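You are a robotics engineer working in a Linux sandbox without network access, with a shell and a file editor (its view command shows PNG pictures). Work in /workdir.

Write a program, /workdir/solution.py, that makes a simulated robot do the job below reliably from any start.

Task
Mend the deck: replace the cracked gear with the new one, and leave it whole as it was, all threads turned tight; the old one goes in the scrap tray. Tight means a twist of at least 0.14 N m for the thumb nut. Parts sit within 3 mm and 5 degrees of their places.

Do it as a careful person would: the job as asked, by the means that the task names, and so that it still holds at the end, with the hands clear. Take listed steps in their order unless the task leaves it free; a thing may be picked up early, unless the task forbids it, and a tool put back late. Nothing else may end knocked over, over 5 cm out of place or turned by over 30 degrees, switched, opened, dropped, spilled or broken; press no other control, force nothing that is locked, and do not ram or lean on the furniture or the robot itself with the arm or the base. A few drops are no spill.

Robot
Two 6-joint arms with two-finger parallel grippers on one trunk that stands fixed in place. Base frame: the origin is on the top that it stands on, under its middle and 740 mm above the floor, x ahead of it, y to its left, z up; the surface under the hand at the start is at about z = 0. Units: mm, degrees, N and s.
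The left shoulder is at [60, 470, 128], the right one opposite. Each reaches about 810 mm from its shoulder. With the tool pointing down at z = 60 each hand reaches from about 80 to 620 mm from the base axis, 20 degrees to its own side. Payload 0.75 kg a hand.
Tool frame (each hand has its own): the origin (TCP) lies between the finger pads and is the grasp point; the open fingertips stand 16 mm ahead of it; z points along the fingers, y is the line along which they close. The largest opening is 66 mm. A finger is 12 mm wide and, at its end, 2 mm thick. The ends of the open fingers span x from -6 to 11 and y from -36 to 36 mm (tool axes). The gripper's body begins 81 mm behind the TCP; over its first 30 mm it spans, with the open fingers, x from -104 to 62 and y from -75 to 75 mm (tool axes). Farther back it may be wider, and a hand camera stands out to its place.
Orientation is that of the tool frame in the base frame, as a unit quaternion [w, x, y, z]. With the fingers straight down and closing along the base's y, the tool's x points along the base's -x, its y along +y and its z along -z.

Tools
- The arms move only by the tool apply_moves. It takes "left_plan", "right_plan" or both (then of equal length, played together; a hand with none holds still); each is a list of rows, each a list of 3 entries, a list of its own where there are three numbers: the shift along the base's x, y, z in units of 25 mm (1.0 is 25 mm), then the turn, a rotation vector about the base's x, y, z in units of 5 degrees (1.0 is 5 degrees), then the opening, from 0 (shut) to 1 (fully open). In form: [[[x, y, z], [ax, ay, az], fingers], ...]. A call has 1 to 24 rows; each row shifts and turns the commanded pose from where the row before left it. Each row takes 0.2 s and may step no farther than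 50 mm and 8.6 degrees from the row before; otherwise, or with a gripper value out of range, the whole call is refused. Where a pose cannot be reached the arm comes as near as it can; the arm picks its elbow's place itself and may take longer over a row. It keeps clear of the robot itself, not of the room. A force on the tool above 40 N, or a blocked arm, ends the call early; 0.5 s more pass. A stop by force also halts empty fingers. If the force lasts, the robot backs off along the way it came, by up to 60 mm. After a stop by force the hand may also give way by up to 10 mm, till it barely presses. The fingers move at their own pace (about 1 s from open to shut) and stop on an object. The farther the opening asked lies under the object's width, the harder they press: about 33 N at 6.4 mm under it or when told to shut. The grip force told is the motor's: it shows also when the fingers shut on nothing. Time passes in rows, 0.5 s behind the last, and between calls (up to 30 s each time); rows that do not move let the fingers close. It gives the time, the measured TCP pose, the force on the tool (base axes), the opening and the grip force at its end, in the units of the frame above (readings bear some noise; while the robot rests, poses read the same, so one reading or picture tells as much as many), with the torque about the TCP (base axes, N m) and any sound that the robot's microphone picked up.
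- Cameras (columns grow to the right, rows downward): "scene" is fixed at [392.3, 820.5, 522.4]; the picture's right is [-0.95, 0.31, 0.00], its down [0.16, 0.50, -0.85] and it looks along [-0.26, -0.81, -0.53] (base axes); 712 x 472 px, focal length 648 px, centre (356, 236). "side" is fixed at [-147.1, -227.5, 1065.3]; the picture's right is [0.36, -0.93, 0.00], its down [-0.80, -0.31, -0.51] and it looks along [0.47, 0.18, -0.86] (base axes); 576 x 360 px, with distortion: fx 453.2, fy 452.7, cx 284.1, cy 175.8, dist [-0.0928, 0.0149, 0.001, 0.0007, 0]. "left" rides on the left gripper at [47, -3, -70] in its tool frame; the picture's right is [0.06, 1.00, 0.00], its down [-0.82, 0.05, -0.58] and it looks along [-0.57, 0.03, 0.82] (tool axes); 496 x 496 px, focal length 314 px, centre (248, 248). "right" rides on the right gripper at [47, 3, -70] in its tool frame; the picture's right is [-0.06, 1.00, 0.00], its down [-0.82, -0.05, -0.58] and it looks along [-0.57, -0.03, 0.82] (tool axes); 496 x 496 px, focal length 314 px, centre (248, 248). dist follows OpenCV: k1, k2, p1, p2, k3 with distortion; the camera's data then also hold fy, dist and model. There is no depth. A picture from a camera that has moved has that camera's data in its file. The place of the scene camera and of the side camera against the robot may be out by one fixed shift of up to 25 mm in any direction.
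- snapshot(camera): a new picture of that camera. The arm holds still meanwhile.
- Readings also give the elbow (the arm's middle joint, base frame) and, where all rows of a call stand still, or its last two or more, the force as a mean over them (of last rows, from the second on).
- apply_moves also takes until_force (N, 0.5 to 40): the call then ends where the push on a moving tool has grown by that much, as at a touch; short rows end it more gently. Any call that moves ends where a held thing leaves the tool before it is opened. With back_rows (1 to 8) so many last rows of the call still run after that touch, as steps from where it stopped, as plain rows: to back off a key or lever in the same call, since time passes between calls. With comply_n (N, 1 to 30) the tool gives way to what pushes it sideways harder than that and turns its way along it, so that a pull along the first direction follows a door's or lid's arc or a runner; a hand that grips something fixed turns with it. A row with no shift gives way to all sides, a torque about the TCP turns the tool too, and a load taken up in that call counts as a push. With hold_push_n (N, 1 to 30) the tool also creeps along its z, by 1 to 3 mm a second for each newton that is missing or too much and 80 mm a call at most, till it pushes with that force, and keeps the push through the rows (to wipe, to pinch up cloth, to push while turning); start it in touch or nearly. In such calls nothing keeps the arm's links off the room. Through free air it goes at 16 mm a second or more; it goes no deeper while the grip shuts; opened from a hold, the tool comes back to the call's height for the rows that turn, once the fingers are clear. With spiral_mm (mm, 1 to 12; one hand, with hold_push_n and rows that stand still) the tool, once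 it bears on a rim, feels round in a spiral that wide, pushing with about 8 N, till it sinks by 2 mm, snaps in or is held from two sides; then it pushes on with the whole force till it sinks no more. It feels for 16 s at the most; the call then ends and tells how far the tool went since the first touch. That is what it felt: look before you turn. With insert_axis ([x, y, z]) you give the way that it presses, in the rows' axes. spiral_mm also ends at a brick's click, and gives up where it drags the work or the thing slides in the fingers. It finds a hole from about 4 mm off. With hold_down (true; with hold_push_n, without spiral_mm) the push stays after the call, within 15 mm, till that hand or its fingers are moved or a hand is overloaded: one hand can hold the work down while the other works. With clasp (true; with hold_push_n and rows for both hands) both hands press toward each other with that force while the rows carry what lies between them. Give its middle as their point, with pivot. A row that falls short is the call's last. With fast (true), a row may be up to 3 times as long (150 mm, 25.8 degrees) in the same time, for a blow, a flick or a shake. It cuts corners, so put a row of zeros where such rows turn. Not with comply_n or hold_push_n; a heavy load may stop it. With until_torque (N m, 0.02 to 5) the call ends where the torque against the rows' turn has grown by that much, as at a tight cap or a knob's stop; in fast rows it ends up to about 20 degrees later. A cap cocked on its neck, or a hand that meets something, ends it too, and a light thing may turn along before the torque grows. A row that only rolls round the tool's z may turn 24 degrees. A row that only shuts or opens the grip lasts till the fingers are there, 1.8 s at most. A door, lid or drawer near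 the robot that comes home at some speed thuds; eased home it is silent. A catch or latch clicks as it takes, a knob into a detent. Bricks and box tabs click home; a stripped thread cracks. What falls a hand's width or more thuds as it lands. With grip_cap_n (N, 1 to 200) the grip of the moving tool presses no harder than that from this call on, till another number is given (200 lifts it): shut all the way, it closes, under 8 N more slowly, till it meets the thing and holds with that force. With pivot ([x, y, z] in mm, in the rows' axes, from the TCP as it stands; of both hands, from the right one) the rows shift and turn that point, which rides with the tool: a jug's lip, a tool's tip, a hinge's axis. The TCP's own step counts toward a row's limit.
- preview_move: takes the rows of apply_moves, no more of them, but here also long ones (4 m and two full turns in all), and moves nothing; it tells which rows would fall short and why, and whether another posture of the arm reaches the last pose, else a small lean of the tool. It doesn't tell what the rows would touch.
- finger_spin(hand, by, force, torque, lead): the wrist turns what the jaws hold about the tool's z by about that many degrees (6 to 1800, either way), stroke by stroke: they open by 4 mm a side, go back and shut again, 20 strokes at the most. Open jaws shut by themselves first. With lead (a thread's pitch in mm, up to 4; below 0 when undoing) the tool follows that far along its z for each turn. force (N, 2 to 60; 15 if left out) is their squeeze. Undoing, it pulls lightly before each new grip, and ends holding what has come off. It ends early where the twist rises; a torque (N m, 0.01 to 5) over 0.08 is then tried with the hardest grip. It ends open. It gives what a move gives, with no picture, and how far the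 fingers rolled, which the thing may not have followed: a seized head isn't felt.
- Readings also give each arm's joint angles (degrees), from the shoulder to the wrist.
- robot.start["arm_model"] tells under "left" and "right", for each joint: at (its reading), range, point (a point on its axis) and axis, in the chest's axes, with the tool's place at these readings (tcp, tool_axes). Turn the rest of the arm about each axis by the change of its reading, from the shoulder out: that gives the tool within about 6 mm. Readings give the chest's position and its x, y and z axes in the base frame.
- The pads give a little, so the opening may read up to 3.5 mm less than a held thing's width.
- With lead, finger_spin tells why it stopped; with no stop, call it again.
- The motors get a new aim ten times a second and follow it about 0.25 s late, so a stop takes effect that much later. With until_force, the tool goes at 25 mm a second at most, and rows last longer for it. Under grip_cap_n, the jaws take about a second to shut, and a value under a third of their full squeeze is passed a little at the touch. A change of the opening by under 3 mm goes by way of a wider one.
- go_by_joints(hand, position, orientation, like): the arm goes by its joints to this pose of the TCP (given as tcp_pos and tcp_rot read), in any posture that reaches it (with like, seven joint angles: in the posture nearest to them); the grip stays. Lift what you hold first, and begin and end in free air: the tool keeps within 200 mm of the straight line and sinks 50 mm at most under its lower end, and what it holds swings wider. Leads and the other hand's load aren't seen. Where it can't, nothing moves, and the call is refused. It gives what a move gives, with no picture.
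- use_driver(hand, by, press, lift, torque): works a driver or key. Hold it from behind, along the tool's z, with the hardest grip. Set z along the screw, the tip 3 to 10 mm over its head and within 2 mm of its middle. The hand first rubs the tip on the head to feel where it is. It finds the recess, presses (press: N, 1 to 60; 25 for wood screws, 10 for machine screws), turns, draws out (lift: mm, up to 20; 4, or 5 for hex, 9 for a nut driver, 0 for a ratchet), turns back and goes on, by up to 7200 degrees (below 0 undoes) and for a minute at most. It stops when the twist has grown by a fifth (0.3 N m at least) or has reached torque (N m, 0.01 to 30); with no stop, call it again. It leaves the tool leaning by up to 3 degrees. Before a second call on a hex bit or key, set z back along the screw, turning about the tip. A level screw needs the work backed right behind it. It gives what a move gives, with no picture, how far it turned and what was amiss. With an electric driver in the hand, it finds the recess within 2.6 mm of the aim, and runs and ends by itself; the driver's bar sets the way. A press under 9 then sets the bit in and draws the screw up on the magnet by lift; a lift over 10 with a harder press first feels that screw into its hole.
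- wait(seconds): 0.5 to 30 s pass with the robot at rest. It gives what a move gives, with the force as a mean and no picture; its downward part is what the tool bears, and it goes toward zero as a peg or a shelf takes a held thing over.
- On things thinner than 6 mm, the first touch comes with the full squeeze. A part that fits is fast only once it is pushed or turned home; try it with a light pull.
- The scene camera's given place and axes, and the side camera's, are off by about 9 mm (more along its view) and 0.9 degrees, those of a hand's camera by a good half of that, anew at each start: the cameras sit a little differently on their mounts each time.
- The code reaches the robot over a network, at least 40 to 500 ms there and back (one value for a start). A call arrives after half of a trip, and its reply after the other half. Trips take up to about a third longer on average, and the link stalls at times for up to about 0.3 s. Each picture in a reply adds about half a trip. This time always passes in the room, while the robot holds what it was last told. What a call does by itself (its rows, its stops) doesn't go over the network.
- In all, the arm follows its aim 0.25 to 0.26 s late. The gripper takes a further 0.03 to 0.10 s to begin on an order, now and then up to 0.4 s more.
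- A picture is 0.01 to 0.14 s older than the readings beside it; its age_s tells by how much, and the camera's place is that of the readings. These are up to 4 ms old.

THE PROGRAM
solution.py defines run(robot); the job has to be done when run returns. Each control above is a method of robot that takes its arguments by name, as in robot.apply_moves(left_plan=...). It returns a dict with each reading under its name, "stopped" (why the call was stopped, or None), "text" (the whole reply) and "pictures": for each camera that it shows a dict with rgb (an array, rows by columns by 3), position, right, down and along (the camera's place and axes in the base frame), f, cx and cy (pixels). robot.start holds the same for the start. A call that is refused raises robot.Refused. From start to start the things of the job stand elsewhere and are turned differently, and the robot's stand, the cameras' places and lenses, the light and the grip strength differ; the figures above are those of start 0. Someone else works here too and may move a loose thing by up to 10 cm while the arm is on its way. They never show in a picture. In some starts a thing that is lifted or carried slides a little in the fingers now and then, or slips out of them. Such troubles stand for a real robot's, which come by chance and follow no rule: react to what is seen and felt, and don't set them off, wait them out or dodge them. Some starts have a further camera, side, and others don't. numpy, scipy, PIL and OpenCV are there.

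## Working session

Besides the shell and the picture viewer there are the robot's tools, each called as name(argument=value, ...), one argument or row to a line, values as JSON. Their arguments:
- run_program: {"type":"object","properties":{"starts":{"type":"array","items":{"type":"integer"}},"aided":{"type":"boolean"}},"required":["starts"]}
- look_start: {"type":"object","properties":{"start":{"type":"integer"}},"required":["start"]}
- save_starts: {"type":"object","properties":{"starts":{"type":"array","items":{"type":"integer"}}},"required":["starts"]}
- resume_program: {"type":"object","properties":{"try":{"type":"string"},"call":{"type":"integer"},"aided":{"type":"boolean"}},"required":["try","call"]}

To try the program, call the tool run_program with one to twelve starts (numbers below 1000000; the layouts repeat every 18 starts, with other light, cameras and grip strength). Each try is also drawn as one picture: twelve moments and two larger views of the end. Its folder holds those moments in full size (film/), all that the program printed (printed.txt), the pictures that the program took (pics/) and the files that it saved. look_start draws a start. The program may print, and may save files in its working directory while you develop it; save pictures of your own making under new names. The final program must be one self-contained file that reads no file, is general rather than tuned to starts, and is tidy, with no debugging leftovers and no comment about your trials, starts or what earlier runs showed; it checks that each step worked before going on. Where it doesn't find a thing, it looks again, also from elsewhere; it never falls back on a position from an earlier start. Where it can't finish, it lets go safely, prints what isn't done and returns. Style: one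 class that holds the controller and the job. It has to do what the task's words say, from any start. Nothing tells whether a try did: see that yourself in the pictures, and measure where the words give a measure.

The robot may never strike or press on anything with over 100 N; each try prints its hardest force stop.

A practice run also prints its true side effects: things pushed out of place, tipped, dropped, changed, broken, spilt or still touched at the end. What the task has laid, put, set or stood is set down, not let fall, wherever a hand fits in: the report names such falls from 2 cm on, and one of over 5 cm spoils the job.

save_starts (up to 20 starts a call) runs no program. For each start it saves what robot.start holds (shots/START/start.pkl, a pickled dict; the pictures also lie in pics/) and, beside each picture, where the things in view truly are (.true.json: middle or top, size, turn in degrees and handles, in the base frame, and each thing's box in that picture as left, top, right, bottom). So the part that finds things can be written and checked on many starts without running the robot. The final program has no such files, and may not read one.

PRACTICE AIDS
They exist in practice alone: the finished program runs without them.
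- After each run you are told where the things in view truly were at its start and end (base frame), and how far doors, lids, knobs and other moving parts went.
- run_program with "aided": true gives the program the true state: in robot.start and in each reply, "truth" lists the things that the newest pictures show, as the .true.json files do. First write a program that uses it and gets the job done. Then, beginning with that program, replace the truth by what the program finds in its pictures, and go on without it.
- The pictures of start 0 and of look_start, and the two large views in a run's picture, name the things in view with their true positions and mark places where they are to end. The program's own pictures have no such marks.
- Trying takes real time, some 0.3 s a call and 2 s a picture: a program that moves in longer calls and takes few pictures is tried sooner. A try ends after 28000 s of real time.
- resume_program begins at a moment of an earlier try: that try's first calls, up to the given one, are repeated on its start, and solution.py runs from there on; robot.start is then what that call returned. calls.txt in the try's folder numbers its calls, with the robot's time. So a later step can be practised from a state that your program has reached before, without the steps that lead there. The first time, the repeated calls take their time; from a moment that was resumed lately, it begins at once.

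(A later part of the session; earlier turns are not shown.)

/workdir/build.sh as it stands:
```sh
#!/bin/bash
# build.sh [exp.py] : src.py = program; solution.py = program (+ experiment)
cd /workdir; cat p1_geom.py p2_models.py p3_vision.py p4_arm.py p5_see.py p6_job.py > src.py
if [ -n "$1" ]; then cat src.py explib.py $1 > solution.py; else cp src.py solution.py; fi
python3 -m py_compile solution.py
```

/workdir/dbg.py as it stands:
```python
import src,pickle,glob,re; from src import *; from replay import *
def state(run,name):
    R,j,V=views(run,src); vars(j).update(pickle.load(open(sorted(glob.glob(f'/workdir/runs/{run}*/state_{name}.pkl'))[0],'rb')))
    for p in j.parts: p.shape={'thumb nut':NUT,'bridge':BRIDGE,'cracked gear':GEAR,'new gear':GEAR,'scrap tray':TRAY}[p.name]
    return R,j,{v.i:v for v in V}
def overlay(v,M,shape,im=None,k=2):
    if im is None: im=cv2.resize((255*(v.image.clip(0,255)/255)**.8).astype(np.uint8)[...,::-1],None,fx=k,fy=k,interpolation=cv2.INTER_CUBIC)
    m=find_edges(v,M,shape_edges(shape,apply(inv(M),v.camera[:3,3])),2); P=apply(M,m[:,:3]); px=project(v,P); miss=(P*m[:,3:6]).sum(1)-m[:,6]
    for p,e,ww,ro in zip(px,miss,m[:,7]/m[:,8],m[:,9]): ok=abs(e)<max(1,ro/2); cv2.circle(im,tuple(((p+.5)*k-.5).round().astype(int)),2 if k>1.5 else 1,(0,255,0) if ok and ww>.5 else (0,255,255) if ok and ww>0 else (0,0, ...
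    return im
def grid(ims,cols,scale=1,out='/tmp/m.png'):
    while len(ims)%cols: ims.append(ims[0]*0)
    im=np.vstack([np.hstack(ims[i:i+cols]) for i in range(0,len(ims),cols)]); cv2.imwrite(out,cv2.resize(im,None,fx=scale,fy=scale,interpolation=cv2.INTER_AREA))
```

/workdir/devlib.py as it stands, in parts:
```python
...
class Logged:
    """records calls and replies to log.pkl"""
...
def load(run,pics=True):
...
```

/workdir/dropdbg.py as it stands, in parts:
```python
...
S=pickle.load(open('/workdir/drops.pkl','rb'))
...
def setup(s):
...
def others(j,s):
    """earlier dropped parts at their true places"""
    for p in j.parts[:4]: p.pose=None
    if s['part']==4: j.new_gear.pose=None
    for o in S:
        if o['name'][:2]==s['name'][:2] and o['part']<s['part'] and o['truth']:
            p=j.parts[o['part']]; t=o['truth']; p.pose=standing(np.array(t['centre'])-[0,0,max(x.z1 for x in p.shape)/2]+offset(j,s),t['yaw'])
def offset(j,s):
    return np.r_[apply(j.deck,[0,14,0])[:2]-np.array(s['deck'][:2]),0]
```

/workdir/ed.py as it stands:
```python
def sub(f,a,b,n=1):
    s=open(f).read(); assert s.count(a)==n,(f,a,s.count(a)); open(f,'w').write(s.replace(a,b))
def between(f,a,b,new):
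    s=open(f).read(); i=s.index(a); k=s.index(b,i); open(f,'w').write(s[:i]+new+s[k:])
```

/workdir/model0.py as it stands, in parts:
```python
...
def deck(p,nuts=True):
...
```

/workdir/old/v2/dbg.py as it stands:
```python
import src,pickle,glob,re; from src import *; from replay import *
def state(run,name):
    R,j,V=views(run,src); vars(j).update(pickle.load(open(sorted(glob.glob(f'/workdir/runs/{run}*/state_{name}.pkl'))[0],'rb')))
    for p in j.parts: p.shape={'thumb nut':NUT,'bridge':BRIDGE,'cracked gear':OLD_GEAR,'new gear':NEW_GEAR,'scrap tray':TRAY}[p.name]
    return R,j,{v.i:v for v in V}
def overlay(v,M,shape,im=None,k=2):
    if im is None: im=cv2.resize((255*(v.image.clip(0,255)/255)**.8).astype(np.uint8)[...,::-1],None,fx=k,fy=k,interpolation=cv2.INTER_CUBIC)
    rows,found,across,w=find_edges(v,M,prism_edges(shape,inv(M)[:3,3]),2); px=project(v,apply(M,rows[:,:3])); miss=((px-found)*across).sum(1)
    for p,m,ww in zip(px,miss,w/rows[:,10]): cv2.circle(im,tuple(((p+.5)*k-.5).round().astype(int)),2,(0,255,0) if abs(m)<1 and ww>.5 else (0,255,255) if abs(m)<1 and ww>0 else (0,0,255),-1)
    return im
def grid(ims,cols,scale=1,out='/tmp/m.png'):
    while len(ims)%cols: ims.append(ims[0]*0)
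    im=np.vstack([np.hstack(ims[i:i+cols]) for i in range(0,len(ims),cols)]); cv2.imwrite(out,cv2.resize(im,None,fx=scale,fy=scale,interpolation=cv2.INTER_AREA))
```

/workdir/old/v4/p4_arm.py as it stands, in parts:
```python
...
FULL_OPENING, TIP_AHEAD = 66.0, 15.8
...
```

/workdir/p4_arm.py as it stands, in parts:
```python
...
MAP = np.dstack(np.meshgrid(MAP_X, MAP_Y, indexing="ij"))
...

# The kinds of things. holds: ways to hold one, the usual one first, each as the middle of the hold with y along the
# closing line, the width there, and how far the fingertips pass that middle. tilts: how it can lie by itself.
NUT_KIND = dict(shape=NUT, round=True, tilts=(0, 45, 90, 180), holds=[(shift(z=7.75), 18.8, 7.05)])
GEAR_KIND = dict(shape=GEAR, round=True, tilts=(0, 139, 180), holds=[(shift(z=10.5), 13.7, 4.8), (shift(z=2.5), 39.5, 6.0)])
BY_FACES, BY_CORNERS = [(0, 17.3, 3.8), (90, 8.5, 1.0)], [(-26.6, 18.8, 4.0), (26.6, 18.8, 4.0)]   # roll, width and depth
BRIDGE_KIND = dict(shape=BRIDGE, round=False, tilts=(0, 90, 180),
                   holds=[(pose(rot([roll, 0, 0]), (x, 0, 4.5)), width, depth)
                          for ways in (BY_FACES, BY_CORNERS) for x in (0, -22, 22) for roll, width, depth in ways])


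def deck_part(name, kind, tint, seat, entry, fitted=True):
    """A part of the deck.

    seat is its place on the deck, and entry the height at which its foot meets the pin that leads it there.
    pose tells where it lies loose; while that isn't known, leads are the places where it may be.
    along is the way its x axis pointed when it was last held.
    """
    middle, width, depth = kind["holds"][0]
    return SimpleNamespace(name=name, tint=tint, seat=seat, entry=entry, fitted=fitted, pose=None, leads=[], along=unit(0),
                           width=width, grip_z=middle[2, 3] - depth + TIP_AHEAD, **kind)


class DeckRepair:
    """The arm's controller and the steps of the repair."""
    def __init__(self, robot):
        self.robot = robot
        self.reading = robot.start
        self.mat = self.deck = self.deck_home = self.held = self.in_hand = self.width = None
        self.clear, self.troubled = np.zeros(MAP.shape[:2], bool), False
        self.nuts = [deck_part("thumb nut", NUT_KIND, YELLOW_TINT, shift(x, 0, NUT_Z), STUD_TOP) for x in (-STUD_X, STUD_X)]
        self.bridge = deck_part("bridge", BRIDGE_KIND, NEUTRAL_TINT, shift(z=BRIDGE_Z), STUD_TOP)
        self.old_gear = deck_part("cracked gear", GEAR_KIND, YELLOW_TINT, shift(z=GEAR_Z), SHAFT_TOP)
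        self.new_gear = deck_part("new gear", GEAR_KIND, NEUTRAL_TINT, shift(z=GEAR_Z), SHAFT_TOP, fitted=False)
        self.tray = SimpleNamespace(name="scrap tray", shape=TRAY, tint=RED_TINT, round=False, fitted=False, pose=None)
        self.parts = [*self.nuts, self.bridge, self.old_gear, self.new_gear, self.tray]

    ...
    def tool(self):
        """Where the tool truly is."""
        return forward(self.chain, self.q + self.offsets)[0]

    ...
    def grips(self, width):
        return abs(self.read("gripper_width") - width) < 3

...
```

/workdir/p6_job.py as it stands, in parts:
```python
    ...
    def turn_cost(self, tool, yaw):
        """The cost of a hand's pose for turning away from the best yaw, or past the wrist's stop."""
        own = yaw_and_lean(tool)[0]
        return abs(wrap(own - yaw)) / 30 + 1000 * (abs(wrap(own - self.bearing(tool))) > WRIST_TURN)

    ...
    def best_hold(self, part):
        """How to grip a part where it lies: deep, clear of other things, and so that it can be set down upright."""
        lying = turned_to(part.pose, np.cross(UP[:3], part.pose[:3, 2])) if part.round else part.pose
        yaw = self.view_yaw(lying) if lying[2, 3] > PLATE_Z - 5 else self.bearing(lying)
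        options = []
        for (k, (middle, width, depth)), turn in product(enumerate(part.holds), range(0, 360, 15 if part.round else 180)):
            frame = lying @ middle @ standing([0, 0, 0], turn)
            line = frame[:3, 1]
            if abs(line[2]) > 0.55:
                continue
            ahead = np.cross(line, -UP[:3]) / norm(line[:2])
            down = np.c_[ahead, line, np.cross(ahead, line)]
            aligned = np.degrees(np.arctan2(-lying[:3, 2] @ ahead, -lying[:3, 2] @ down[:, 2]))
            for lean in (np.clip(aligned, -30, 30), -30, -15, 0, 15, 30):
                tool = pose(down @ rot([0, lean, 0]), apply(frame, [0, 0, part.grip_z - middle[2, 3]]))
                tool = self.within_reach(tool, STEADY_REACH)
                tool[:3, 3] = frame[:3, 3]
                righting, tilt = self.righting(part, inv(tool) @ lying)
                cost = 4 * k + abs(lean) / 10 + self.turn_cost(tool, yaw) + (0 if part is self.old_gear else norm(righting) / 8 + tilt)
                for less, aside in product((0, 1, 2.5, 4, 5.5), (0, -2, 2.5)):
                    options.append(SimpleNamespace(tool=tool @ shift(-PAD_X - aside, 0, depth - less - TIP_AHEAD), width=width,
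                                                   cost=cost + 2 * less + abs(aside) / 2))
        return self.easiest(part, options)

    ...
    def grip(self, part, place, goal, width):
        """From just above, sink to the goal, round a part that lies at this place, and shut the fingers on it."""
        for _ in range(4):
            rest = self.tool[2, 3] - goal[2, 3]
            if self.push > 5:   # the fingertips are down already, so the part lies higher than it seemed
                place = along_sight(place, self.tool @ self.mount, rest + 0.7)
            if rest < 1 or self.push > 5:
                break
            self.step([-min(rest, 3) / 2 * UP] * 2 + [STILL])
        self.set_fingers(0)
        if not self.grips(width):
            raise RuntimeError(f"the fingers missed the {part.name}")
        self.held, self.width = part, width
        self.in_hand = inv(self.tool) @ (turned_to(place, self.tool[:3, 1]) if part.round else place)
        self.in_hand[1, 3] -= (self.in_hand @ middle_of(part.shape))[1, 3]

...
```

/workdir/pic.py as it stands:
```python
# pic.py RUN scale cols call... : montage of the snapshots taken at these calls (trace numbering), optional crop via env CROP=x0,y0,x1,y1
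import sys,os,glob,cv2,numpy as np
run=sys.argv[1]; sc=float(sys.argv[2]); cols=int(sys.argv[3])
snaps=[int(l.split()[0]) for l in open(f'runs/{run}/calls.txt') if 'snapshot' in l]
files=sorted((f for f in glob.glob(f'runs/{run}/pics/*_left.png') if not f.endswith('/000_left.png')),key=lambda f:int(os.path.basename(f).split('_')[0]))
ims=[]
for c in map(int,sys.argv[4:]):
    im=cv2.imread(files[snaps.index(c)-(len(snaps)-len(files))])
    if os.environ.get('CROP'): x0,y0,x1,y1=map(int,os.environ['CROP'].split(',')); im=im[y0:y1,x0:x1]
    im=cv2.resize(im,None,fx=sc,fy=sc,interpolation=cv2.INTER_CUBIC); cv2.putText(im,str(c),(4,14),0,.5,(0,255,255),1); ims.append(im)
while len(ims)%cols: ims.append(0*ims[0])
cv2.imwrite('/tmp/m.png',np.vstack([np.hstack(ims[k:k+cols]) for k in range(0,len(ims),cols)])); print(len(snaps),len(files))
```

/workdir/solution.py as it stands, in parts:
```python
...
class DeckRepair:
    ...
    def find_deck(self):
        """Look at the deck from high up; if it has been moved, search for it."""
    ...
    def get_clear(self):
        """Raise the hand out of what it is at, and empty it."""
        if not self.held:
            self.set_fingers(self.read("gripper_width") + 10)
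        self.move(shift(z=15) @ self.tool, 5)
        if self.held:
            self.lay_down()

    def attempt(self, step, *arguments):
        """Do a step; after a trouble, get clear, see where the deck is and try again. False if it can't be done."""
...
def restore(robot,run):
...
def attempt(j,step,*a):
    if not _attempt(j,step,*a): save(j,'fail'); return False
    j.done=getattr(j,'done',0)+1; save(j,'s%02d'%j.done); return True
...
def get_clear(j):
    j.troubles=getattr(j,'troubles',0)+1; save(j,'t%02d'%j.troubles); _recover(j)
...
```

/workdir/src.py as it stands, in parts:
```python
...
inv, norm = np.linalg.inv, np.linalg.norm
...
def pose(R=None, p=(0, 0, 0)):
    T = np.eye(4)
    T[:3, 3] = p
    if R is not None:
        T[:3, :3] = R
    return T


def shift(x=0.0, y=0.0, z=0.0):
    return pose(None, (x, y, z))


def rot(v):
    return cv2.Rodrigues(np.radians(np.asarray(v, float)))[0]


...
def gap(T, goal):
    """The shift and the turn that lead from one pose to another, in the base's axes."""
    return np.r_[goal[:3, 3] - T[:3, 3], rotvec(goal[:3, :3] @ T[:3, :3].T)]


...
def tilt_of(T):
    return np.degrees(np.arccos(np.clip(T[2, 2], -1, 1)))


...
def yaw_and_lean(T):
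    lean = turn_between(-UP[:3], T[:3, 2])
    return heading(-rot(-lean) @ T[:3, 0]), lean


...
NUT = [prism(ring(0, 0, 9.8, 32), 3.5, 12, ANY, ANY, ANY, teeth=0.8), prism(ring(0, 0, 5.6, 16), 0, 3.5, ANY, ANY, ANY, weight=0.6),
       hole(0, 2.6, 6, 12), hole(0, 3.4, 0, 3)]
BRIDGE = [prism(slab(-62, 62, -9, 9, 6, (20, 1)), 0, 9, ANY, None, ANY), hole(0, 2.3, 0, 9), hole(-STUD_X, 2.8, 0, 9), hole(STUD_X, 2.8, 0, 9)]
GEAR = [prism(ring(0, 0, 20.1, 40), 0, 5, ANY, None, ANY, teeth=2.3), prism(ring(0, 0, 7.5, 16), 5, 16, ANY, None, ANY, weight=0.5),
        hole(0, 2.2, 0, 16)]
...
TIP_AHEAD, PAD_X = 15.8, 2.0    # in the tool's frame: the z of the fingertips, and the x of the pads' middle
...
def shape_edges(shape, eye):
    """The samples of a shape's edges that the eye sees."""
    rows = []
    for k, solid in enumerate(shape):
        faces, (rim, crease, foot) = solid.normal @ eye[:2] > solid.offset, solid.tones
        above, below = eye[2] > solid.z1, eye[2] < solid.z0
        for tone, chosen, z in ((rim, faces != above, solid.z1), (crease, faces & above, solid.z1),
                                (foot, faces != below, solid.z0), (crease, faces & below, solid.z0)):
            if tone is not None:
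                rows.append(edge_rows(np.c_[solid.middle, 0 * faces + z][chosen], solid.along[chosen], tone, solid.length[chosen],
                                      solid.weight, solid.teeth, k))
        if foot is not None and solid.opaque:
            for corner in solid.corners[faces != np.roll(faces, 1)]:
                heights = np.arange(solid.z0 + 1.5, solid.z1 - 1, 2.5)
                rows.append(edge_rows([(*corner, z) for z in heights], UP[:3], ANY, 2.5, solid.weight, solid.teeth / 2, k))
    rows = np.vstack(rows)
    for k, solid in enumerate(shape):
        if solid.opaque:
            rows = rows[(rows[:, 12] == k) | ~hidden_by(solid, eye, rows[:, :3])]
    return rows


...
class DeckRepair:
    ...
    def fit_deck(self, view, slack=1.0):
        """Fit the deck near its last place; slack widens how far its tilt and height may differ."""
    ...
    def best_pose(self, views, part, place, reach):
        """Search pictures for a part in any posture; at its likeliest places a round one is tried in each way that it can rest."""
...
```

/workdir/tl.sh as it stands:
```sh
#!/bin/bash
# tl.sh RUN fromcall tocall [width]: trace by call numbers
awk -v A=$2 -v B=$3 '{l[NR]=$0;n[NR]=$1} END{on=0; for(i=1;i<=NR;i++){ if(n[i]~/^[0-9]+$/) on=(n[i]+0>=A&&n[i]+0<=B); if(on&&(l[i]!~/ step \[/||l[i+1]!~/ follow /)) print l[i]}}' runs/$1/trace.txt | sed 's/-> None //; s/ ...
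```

```bash
cd /workdir && cat dropdbg.py; cat ev.sh; grep -l "best_pose" an*.py; ls hunts_*; pgrep -f hunts.py
```

```text
from dbg import *
S=pickle.load(open('/workdir/drops.pkl','rb'))
class NoRobot: start=None
def setup(s):
    j=DeckRepair(NoRobot); new={p.name:p for p in j.parts}; vars(j).update(s['state']); j.held=None
    for p in j.parts:
        for k,v in vars(new[p.name]).items():
            if k in ('shape','tint','grip_z','width','holds','tilts') or k not in vars(p): setattr(p,k,v)
    V={}
    for i,d in s['views'].items():
        v=make_view(dict(rgb=d['rgb'],f=d['f'],cx=d['centre'][0]+.5,cy=d['centre'][1]+.5)); v.q=d['q']; v.opening=d['opening']; j.place_view(v); V[i]=v
    return j,j.parts[s['part']],[V[i] for i in s['high']],[V[i] for i in s['close']]
def crop(v,c,half=60,size=200,im=None,k=1):
    p=project(v,np.array(c,float)); z=v.f/apply(inv(v.camera),c)[2]*half
    if im is None: im=v.image[...,::-1].clip(0,255).astype(np.uint8)
    p=(p+.5)*k-.5; z*=k; M=np.array([[size/2/z,0,size/2-p[0]*size/2/z],[0,size/2/z,size/2-p[1]*size/2/z]])
    return cv2.warpAffine(im,M,(size,size),flags=cv2.INTER_CUBIC)
def others(j,s):
    """earlier dropped parts at their true places"""
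    for p in j.parts[:4]: p.pose=None
    if s['part']==4: j.new_gear.pose=None
    for o in S:
        if o['name'][:2]==s['name'][:2] and o['part']<s['part'] and o['truth']:
            p=j.parts[o['part']]; t=o['truth']; p.pose=standing(np.array(t['centre'])-[0,0,max(x.z1 for x in p.shape)/2]+offset(j,s),t['yaw'])
def offset(j,s):
    return np.r_[apply(j.deck,[0,14,0])[:2]-np.array(s['deck'][:2]),0]
#!/bin/bash
# ev.sh RUN from to [width]: the main events of a recovery
./tl.sh $1 $2 $3 400 | grep "hunt\|easiest\| grip \|RAISED\|FORCED\|set_down\|confirm\|see_held\|locate" | grep -v "\[6\]" | awk '/RAISED/{if(r==$1)next; r=$1} {print}' | sed "s/ t[0-9]* / /; s/thumb nut/nut/g; s/cracked gear/crk/g; s/Tz[^ ]* //; s/-> ns //; s/ ns / /; s/('nut', //g; s/\.0,/,/g; s/\.0\]/]/g" | python3 -c "
import sys,re
for l in sys.stdin: print(re.sub(r'(-?\d+\.\d)\d',r'\1',l.rstrip())[:${4:-150}])"
an71.py
hunts_137.pkl
hunts_44.pkl
13978
```

```bash
cd /workdir && cat an71.py; python3 - <<'EOF'
from ed import sub
sub('p3_vision.py','''    """The samples of a shape's edges that the eye sees."""
    rows = []
    for k, solid in enumerate(shape):
        faces, (rim, crease, foot) = solid.normal @ eye[:2] > solid.offset, solid.tones
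''','''    """The samples of a shape's edges that the eye sees. From the side its holes don't show, and its creases do."""
    rows, sidelong = [], abs(eye[2]) < 0.45 * norm(eye)
    for k, solid in enumerate(shape):
        if sidelong and not solid.opaque:
            continue
        faces, (rim, crease, foot) = solid.normal @ eye[:2] > solid.offset, solid.tones
        crease = foot if sidelong and crease is None else crease
''')
EOF
cp src.py src_old.py; ./build.sh; ls hunts_*
```

```text
from dropdbg import *
import time
np.set_printoptions(precision=1,suppress=True)
for s in S:
    t=s['truth']
    if not t or s['part']==2 or t['centre'][2]<-50: continue
    j,part,H,C=setup(s); others(j,s); part.pose=None
    c=np.array(t['centre'])+offset(j,s); views=C if len(C)>=4 else H
    for v in views:
        d=j.fit_deck(v,3)
        if d.quality>.6 and d.count>60: v.camera=j.deck@inv(d.pose)@v.camera
    t0=time.time(); a=max((j.judge(views,part,g) for g in j.rough_poses(views,part,c,24)),key=lambda f:f.merit); t1=time.time(); b=j.best_pose(views,part,c,24)
    m=shift(z=max(x.z1 for x in part.shape)/2)
    print(s['name'],len(H),len(C),'z',t['centre'][2],'tilt',t['tilt'],'|',*['%.0f d%.1f m%.2f |'%(tilt_of(f.pose),norm((f.pose@m)[:3,3]-c),f.merit) for f in (a,b)],'%.0fs'%(time.time()-t1))
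hunts_137.pkl
hunts_44.pkl
```

```bash
cd /workdir && cat > an81.py <<'EOF'
from dropdbg import *
import src, src_old, sys
new=src.shape_edges
for s in S[int(sys.argv[1])::2]:
    t=s['truth']
    if not t or t['centre'][2]<-50 or t['tilt']<15 or t['tilt']>170: continue
    j,part,H,C=setup(s); others(j,s); part.pose=None
    c=np.array(t['centre'])+offset(j,s); views=C if len(C)>=4 else H
    for v in views:
        d=j.fit_deck(v,3)
        if d.quality>.6 and d.count>60: v.camera=j.deck@inv(d.pose)@v.camera
    out=[]
    for f in (src_old.shape_edges,new):
        src.shape_edges=f; out.append(j.best_pose(views,part,c,24))
    m=shift(z=max(x.z1 for x in part.shape)/2)
    print(s['name'],part.name,'z',t['centre'][2],'tilt',t['tilt'],'|',*['%.0f d%.1f m%.2f |'%(tilt_of(f.pose),norm((f.pose@m)[:3,3]-c),f.merit) for f in out],flush=True)
EOF
(OMP_NUM_THREADS=1 python3 an81.py 0 > h1.txt 2>&1 &) ; OMP_NUM_THREADS=1 timeout 500 python3 an81.py 1 > h2.txt 2>&1; sleep 30; cat h1.txt h2.txt; ls hunts_*
```

```text
18_5 new gear z 11.0 tilt 138 | 139 d2.0 m0.57 | 139 d1.7 m0.63 |
19_2 thumb nut z 10.0 tilt 90 | 90 d31.1 m-0.14 | 90 d31.1 m-0.14 |
20_4 cracked gear z 11.0 tilt 152 | 139 d1.4 m0.59 | 139 d1.5 m0.61 |
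22_5 new gear z 11.0 tilt 138 | 139 d2.3 m0.86 | 139 d2.3 m0.89 |
25_1 thumb nut z 40.0 tilt 90 | 90 d4.8 m0.39 | 90 d5.0 m0.38 |
20_5 new gear z 42.0 tilt 132 | 133 d0.7 m0.73 | 132 d0.7 m0.70 |
21_2 thumb nut z 10.0 tilt 90 | 0 d25.7 m0.11 | 45 d29.0 m0.33 |
21_5 new gear z 45.0 tilt 21 | 22 d2.3 m0.58 | 22 d2.3 m0.58 |
23_1 thumb nut z 41.0 tilt 136 | 136 d0.9 m0.80 | 136 d0.9 m0.80 |
25_4 cracked gear z 40.0 tilt 159 | 160 d1.2 m0.66 | 160 d1.2 m0.66 |
26_3 bridge z 27.0 tilt 22 | 22 d0.9 m0.84 | 22 d0.9 m0.84 |
29_2 thumb nut z 40.0 tilt 90 | 90 d1.2 m0.80 | 90 d1.1 m0.85 |
hunts_137.pkl
hunts_44.pkl
hunts_52.pkl
```

```bash
cd /workdir && ./tl.sh 049_start39 281 295 170 | tail -22; ./tl.sh 049_start39 316 323 170 | tail -8;  ./tl.sh 049_start39 378 384 170 | tail -8; grep -n snapshot runs/049_start39/calls.txt | awk '$2+0>0' | awk -F'[: ]' '$2>276 && $2<325{printf "%s ",$2}'
```

```text
 281 t465 can_reach [ 197.16 77.14 59.11 -107.79] -> True 
 281 t465 easiest bridge [540] -> ns cost 47.4 w 18.8 at [198.79 79.42 61.37] yaw 72 lean [-18.42 14.49 0. ]
 283 t505 follow [36] to [213.7 84.97 112. 72.21] miss [ 1.22 5.58 1.11 -0.16 -0.19 0.87] F[0.7, -0.3, 1.2] Tz-0.02 w33.1
 284 t506 follow [1] to [213.7 84.97 98.07 72.21] miss [ 0.18 -0.78 0.51 -0.46 -0.39 -0.19] F[0.1, -2.2, 0.2] Tz-0.04 w33.1
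 285 t506 locate ns bridge [ 188.85 76.24 42.8 -30. 42.68 -103.77] -> [ 188.89 76.96 42.81 -30.05 42.66 -103.81] 
 286 t507 follow [2] to [201.83 81.27 68.71 72.18] miss [-2. -2.31 5.02 -0.58 -0.18 -0.65] F[0.8, -0.3, 1.5] Tz-0.01 w33.1
 287 t507 locate ns bridge [ 188.89 76.96 42.81 -30.05 42.66 -103.81] -> [ 188.79 76.98 43.17 -30.1 42.64 -103.84] 
 288 t508 step [5] [198.13 80.32 63.92] F[-0.5, 1.1, 0.8] Tz-0.02 w33.1
 289 t510 step [5] [198.53 79.09 64.8 ] F[-0.6, -0.4, 1.0] Tz-0.03 w33.1
 290 t512 step [5] [198.35 79.9 63.94] F[0.7, -1.1, 0.6] Tz-0.02 w33.1
 291 t513 step [5] [197.94 80.41 64.13] F[0.3, 0.0, 0.4] Tz0.02 w33.1
 291 t513 settle [198.75 80.18 65.73 72.17] 1.00 1.50 1.50 n4 miss [ 0.81 -0.22 1.6 -0.32 -0.33 -0.13]
 292 t514 step [3] [198.55 79.69 63.84] F[-0.3, 0.0, 1.2] Tz0.01 w33.1
 293 t516 step [3] [198.88 79.08 62.66] F[-0.4, 0.5, 1.4] Tz-0.02 w33.1
 294 t517 set_fingers 0 [199.38 76.98 66.51]F[1.4, 0.1, 7.0] Tz0.03 w0.0 g26.1
 294 t517 grip RAISED the fingers missed the bridge
 294 t517 pick_up RAISED the fingers missed the bridge
== checkpoint t02 call 295 t 518
 318 t582 settle [ 195.96 75.52 66.01 -109.83] 1.00 1.50 1.50 n3 miss [ 0.77 0.22 1.34 0.09 -0.11 0.22]
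 319 t583 step [3] [195.07 75.3 63.95] F[0.7, -1.4, 0.9] Tz0.02 w33.1
 320 t584 step [3] [195.6 74.89 63.56] F[0.8, 0.6, 0.3] Tz-0.04 w33.1
 321 t585 step [3] [195.82 75. 62.36] F[0.6, 0.8, 0.6] Tz-0.03 w33.1
 322 t586 set_fingers 0 [191.85 73.4 71.1 ]F[-1.5, 3.4, 11.0] Tz0.0 w0.0 g25.2
 322 t586 grip RAISED the fingers missed the bridge
 322 t586 pick_up RAISED the fingers missed the bridge
== checkpoint t03 call 323 t 587
 379 t722 settle [ 196.04 75.86 65.9 -109.93] 1.00 1.50 1.50 n4 miss [ 0.55 0.37 0.42 -0.07 -0.05 0.07]
 380 t723 step [3] [196.1 74.11 65.1 ] F[0.7, -1.5, 1.1] Tz-0.01 w32.7
 381 t724 step [3] [196.38 74.5 63.34] F[1.5, -0.9, 0.5] Tz-0.01 w32.7
 382 t725 step [3] [196.18 74.92 62.55] F[0.8, -2.3, 0.7] Tz0.02 w32.7
 383 t727 set_fingers 0 [191.76 73.55 71.29]F[-2.5, 3.9, 12.8] Tz-0.01 w0.0 g25.5
 383 t727 grip RAISED the fingers missed the bridge
 383 t727 pick_up RAISED the fingers missed the bridge
== checkpoint t05 call 384 t 728
278 285 287 299 301 303 305 307 309 313 315 
```

```bash
cd /workdir && CROP=60,80,440,380 python3 pic.py 049_start39 1.3 3 287 301 303 305 313 315
```

```text
149 149
```

View /tmp/m.png

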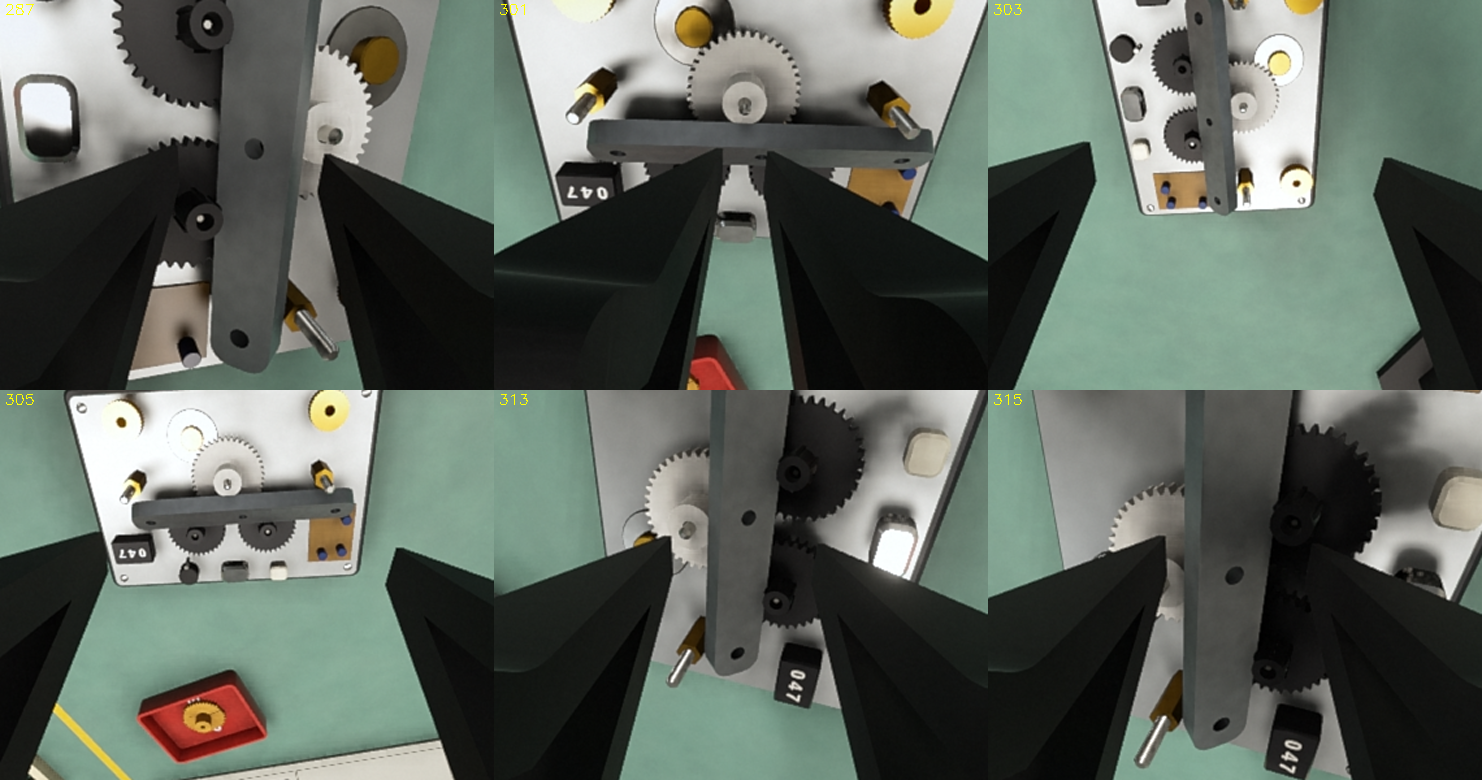

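```bash
cd /workdir && mkdir -p old/v10b && cp p?_*.py old/v10b/ && python3 - <<'EOF'
from ed import sub
sub('p4_arm.py','''# The kinds of things. holds: ways to hold one, the usual one first, each as the middle of the hold with y along the
# closing line, the width there, and how far the fingertips pass that middle. tilts: how it can lie by itself.
NUT_KIND = dict(shape=NUT, round=True, tilts=(0, 45, 90, 180), holds=[(shift(z=7.75), 18.8, 7.05)])
GEAR_KIND = dict(shape=GEAR, round=True, tilts=(0, 139, 180), holds=[(shift(z=10.5), 13.7, 4.8), (shift(z=2.5), 39.5, 6.0)])
BY_FACES, BY_CORNERS = [(0, 17.3, 3.8), (90, 8.5, 1.0)], [(-26.6, 18.8, 4.0), (26.6, 18.8, 4.0)]   # roll, width and depth
BRIDGE_KIND = dict(shape=BRIDGE, round=False, tilts=(0, 90, 180),
                   holds=[(pose(rot([roll, 0, 0]), (x, 0, 4.5)), width, depth)
                          for ways in (BY_FACES, BY_CORNERS) for x in (0, -22, 22) for roll, width, depth in ways])
''','''# The kinds of things. tilts: how one can lie by itself. holds: ways to hold it, the usual one first, each as the middle of the
# hold with y along the closing line, the width there, how far the fingertips pass that middle, and by how much they may fall short.
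NUT_KIND = dict(shape=NUT, round=True, tilts=(0, 45, 90, 180), holds=[(shift(z=7.75), 18.8, 7.05, 5.5)])
GEAR_KIND = dict(shape=GEAR, round=True, tilts=(0, 139, 180), holds=[(shift(z=10.5), 13.7, 4.8, 5.5), (shift(z=2.5), 39.5, 6.0, 5.5)])
BRIDGE_SECTIONS = (0, 17.3, 3.8, 5.5), (90, 8.5, 1.0, 5.5), (-26.6, 18.8, 4.0, 1.0), (26.6, 18.8, 4.0, 1.0)   # by faces, by corners
BRIDGE_KIND = dict(shape=BRIDGE, round=False, tilts=(0, 90, 180),
                   holds=[(pose(rot([roll, 0, 0]), (x, 0, 4.5)), *rest) for x in (0, -11, 11, -22, 22, -33, 33) for roll, *rest in BRIDGE_SECTIONS])
''')
sub('p4_arm.py','''    middle, width, depth = kind["holds"][0]''','''    middle, width, depth, _ = kind["holds"][0]''')
sub('p4_arm.py','''        self.clear, self.troubled = np.zeros(MAP.shape[:2], bool), False
''','''        self.clear, self.missed, self.troubled = np.zeros(MAP.shape[:2], bool), [], False
''')
sub('p6_job.py','''        """How to grip a part where it lies: deep, clear of other things, and so that it can be set down upright."""''',
'''        """How to grip a part where it lies: deep, clear of other things, not as has missed, and so that it can be set down upright."""''')
sub('p6_job.py','''(k, (middle, width, depth)), turn in''','''(k, (middle, width, depth, spare)), turn in''')
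sub('p6_job.py','''                cost = 4 * k + abs(lean) / 10 + self.turn_cost(tool, yaw) + (0 if part is self.old_gear else norm(righting) / 8 + tilt)
                for less, aside in product((0, 1, 2.5, 4, 5.5), (0, -2, 2.5)):
''','''                cost = (4 * (k > 0) + abs(middle[0, 3]) / 2 + abs(lean) / 10 + self.turn_cost(tool, yaw)
                        + (0 if part is self.old_gear else norm(righting) / 8 + tilt)
                        + 12 * sum(norm(gap(tool @ shift(z=depth - TIP_AHEAD), missed)) < 12 for missed in self.missed))
                for less, aside in product([less for less in (0, 1, 2.5, 4, 5.5) if less <= spare], (0, -2, 2.5)):
''')
sub('p6_job.py','''        if not self.grips(width):
            raise RuntimeError(f"the fingers missed the {part.name}")
''','''        if not self.grips(width):
            self.missed.append(goal)
            raise RuntimeError(f"the fingers missed the {part.name}")
''')
EOF
./build.sh; cat > h5.py <<'EOF'
# holds chosen for the logged bridge poses of run 049
from dbg import *
import time
np.set_printoptions(precision=1,suppress=True)
for start in (39,137,44,52):
    run=f'049_start{start}'; ck=None; hold=None
    for l in open(f'runs/{run}/trace.txt'):
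        m=re.match(r'== checkpoint (t\d+)',l)
        if m: ck=m[1]
        m=re.match(r' *(\d+) t\d+ easiest bridge \[(540|1080|1620)\] -> ns (.*)',l)
        if m: hold=m[3]; first=True
        m=re.match(r' *(\d+) t\d+ locate ns bridge \[([^\]]*)\]',l)
        if m and ck and hold:
            v=np.array(m[2].split(),float); old,hold=hold,None
            if len(v)!=6: continue
            T=pose(rot(v[3:]),v[:3])
            if T[2,3]<20 and tilt_of(T)<5 and int(m[1])%3: continue
            class R: start=None
            j=DeckRepair(R); holds=j.bridge.holds; vars(j).update(pickle.load(open(f'runs/{run}/state_{ck}.pkl','rb'))); j.bridge.holds=holds
            j.held=None; j.bridge.fitted=False; j.bridge.pose=T; j.can_reach=lambda T:True
            out=[]
            for k in range(3 if T[2,3]>20 else 1):
                t=time.time(); h=j.best_hold(j.bridge); tip=inv(T)@h.tool@shift(PAD_X,0,TIP_AHEAD); dep=(inv(h.tool)@T@shift(tip[0,3],0,4.5))[2,3]
                out.append('c%.0f w%.0f x%.0f pass%.1f yaw%.0f'%(h.cost,h.width,tip[0,3],TIP_AHEAD-dep,yaw_and_lean(h.tool)[0])); j.missed.append(h.tool)
            print(start,m[1],'z%.0f tilt%.0f'%(T[2,3],tilt_of(T)),'| old',old[:17],'|',' | '.join(out),'%.0fs'%(time.time()-t),flush=True)
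EOF
timeout 550 python3 h5.py
```

```text
39 270 z50 tilt0 | old cost 0.5 w 17.3 a | c3 w17 x0 pass3.8 yaw70 | c3 w17 x0 pass3.8 yaw-110 | c6 w17 x1 pass3.5 yaw70 0s
39 285 z43 tilt45 | old cost 47.4 w 18.8  | c29 w19 x-33 pass3.0 yaw-110 | c29 w19 x-33 pass3.0 yaw70 | c32 w19 x-36 pass2.3 yaw-113 2s
39 313 z43 tilt42 | old cost 43.4 w 18.8  | c30 w19 x-31 pass3.0 yaw70 | c30 w19 x-31 pass3.0 yaw-110 | c33 w19 x-37 pass1.9 yaw66 2s
39 341 z43 tilt42 | old cost 45.3 w 18.8  | c29 w19 x-31 pass4.0 yaw70 | c29 w19 x-31 pass4.0 yaw-110 | c32 w19 x-36 pass2.1 yaw68 2s
39 373 z43 tilt42 | old cost 43.3 w 18.8  | c28 w19 x-31 pass4.0 yaw-110 | c29 w19 x-33 pass3.0 yaw70 | c31 w19 x-34 pass2.8 yaw-112 2s
39 403 z43 tilt42 | old cost 43.7 w 18.8  | c30 w19 x-31 pass3.0 yaw70 | c30 w19 x-31 pass3.0 yaw-110 | c32 w19 x-3 pass1.3 yaw-114 2s
39 429 z-1 tilt0 | old cost 0.0 w 17.3 a | c0 w17 x0 pass3.8 yaw-58 0s
39 504 z48 tilt0 | old cost 2.5 w 17.3 a | c3 w17 x0 pass3.8 yaw-95 | c3 w17 x-0 pass3.8 yaw85 | c6 w17 x1 pass3.5 yaw-95 0s
39 535 z45 tilt90 | old cost 71.2 w 8.5 a | c69 w8 x-11 pass-0.0 yaw62 | c70 w8 x-9 pass0.4 yaw62 | c71 w8 x-11 pass0.9 yaw62 1s
39 567 z0 tilt0 | old cost 1.5 w 17.3 a | c2 w17 x0 pass3.8 yaw-1 0s
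39 638 z51 tilt43 | old cost 33.7 w 18.8  | c10 w19 x1 pass3.9 yaw-87 | c11 w19 x-0 pass4.0 yaw-89 | c12 w19 x2 pass3.3 yaw-85 0s
39 724 z40 tilt5 | old cost 3.2 w 17.3 a | c3 w17 x0 pass3.8 yaw66 | c3 w17 x0 pass3.8 yaw-114 | c6 w17 x-1 pass3.6 yaw-115 0s
137 235 z50 tilt0 | old cost 0.0 w 17.3 a | c3 w17 x-0 pass3.8 yaw-49 | c6 w17 x-1 pass3.5 yaw-49 | c6 w17 x1 pass3.5 yaw-49 0s
137 246 z39 tilt12 | old cost 5.1 w 17.3 a | c5 w17 x3 pass3.8 yaw-59 | c9 w17 x1 pass4.2 yaw-57 | c17 w17 x3 pass3.8 yaw-59 0s
137 393 z45 tilt85 | old cost 63.5 w 8.5 a | c64 w8 x-0 pass1.0 yaw-50 | c64 w8 x0 pass-0.0 yaw-50 | c68 w8 x-11 pass1.0 yaw-50 0s
137 420 z9 tilt90 | old cost 59.8 w 8.5 a | c60 w8 x0 pass1.0 yaw-48 0s
137 447 z1 tilt0 | old cost 0.0 w 17.3 a | c0 w17 x0 pass3.8 yaw-32 0s
137 557 z34 tilt19 | old cost 2.7 w 17.3 a | c3 w17 x0 pass3.8 yaw1 | c3 w17 x-1 pass3.6 yaw2 | c6 w17 x-0 pass3.8 yaw-179 0s
137 622 z46 tilt90 | old cost 69.6 w 8.5 a | c70 w8 x0 pass-1.4 yaw-48 | c70 w8 x0 pass-3.0 yaw-48 | c70 w8 x1 pass-1.1 yaw-48 0s
44 243 z50 tilt0 | old cost 0.0 w 17.3 a | c3 w17 x0 pass3.8 yaw-139 | c3 w17 x-0 pass3.8 yaw41 | c6 w17 x-1 pass3.5 yaw-139 0s
44 320 z46 tilt90 | old cost 64.1 w 8.5 a | c64 w8 x0 pass-0.0 yaw44 | c68 w8 x-2 pass-0.9 yaw-136 | c68 w8 x0 pass-1.4 yaw-136 0s
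44 424 z46 tilt90 | old cost 68.8 w 8.5 a | c69 w8 x0 pass-1.4 yaw-136 | c70 w8 x2 pass-1.9 yaw44 | c70 w8 x0 pass-3.0 yaw-136 1s
44 526 z38 tilt50 | old cost 47.9 w 18.8  | c16 w19 x11 pass4.0 yaw-106 | c17 w19 x10 pass3.6 yaw-109 | c19 w19 x11 pass4.0 yaw74 1s
44 667 z47 tilt90 | old cost 69.9 w 8.5 a | c70 w8 x0 pass-1.4 yaw-135 | c70 w8 x0 pass-3.0 yaw-135 | c70 w8 x0 pass-3.0 yaw45 1s
44 774 z24 tilt34 | old cost 4.0 w 17.3 a | c4 w17 x-0 pass3.8 yaw-99 | c4 w17 x-2 pass3.2 yaw-93 | c7 w17 x-0 pass3.8 yaw81 0s
52 245 z50 tilt0 | old cost 0.0 w 17.3 a | c3 w17 x0 pass3.8 yaw-98 | c3 w17 x-0 pass3.8 yaw82 | c6 w17 x-1 pass3.5 yaw-98 0s
52 257 z41 tilt8 | old cost 10.9 w 17.3  | c16 w19 x-11 pass4.0 yaw-103 | c17 w19 x13 pass4.0 yaw77 | c17 w19 x-14 pass4.0 yaw77 1s
52 276 z0 tilt0 | old cost 0.0 w 17.3 a | c0 w17 x0 pass3.8 yaw-49 0s
52 416 z44 tilt85 | old cost 61.9 w 8.5 a | c62 w8 x-0 pass1.0 yaw78 | c62 w8 x-0 pass1.0 yaw-102 | c63 w8 x0 pass1.0 yaw78 0s
52 510 z46 tilt90 | old cost 69.9 w 8.5 a | c67 w8 x11 pass1.0 yaw78 | c68 w8 x11 pass1.0 yaw-102 | c69 w8 x11 pass0.9 yaw78 0s
52 599 z46 tilt90 | old cost 78.0 w 8.5 a | c70 w8 x11 pass-0.0 yaw83 | c70 w8 x-13 pass-0.0 yaw-97 | c71 w8 x13 pass0.0 yaw-97 1s
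```

```bash
cd /workdir && grep "checkpoint t01" runs/049_start39/trace.txt && cat > exp20.py <<'EOF'
def run(robot):
    j=restore(Logged(robot),'049_start39'); j.troubled=True; j.get_clear(); j.find_deck(); j.bridge.fitted=False
    print(j.attempt(j.install,j.bridge))
EOF
./build.sh exp20.py
```

```text
== checkpoint t01 call 264 t 445
```

resume_program(
  try="049_start39",
  call=264,
  aided=true,
)

```text
start 39: the program ran to its end; ended at 569 s after 74 calls; force stops 0; side effects: none; picture: runs/050_start39/film.png
truly, at the start (base frame, mm): tape deck middle [198.0, 75.0, 34.0], turned -108.0 degrees; reel hub middle [220.0, 90.0, 41.0], turned -108.0 degrees; reel hub middle [206.0, 50.0, 41.0], turned -108.0 degrees; gear middle [403.0, 110.0, 8.0], turned 114.0 degrees; gear bridge middle [185.0, 80.0, 55.0], turned -108.0 degrees; thumb nut middle [201.0, 129.0, 65.0], turned -108.0 degrees; thumb nut middle [168.0, 30.0, 65.0], turned -108.0 degrees; cracked gear middle [185.0, 80.0, 41.0], turned -108.0 degrees; scrap tray top [392.0, -32.0, 4.0], turned 3.0 degrees; scrap tray middle [392.0, -32.0, 10.0], turned 3.0 degrees; leaflet middle [602.0, 61.0, 133.0], turned -98.0 degrees; top frame middle [346.0, -265.0, 13.0], turned -92.0 degrees; switch board middle [346.0, -385.0, 6.0], turned -87.0 degrees
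truly, at the end (base frame, mm): tape deck middle [197.0, 78.0, 34.0], turned -109.0 degrees; reel hub middle [219.0, 93.0, 41.0], turned -110.0 degrees; reel hub middle [205.0, 52.0, 41.0], turned -110.0 degrees; gear middle [183.0, 82.0, 41.0], turned 123.0 degrees; gear bridge middle [184.0, 83.0, 55.0], turned -109.0 degrees; thumb nut middle [171.0, 144.0, 36.0], turned 71.0 degrees; thumb nut middle [136.0, 43.0, 36.0], turned 71.0 degrees; cracked gear middle [392.0, -32.0, 12.0], turned -161.0 degrees; scrap tray top [393.0, -32.0, 4.0], turned 3.0 degrees; scrap tray middle [393.0, -32.0, 10.0], turned 3.0 degrees; keypad case middle [346.0, -510.0, 13.0], turned -90.0 degrees; switch board middle [346.0, -385.0, 6.0], turned -87.0 degrees; top frame middle [346.0, -265.0, 13.0], turned -92.0 degrees; leaflet middle [615.0, -405.0, 133.0], turned -90.0 degrees; leaflet middle [602.0, 61.0, 133.0], turned -98.0 degrees
True
```

```bash
cd /workdir && ./build.sh && python3 unused.py | grep -v "unused local"; mkdir -p old/v11 && cp p?_*.py solution.py old/v11/ && md5sum solution.py && awk 'length>140{print FILENAME": "FNR": "length}' solution.py; grep -nE "open\(|pickle|truth|/workdir" solution.py
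```

```text
unused ['__init__']
dups ['run']
attrs never read []
longest line 148 lines 1741
[]
51dc9f1292c30399411582b57596e2d7  solution.py
solution.py: 238: 143
solution.py: 262: 141
solution.py: 304: 141
solution.py: 467: 147
solution.py: 569: 148
```

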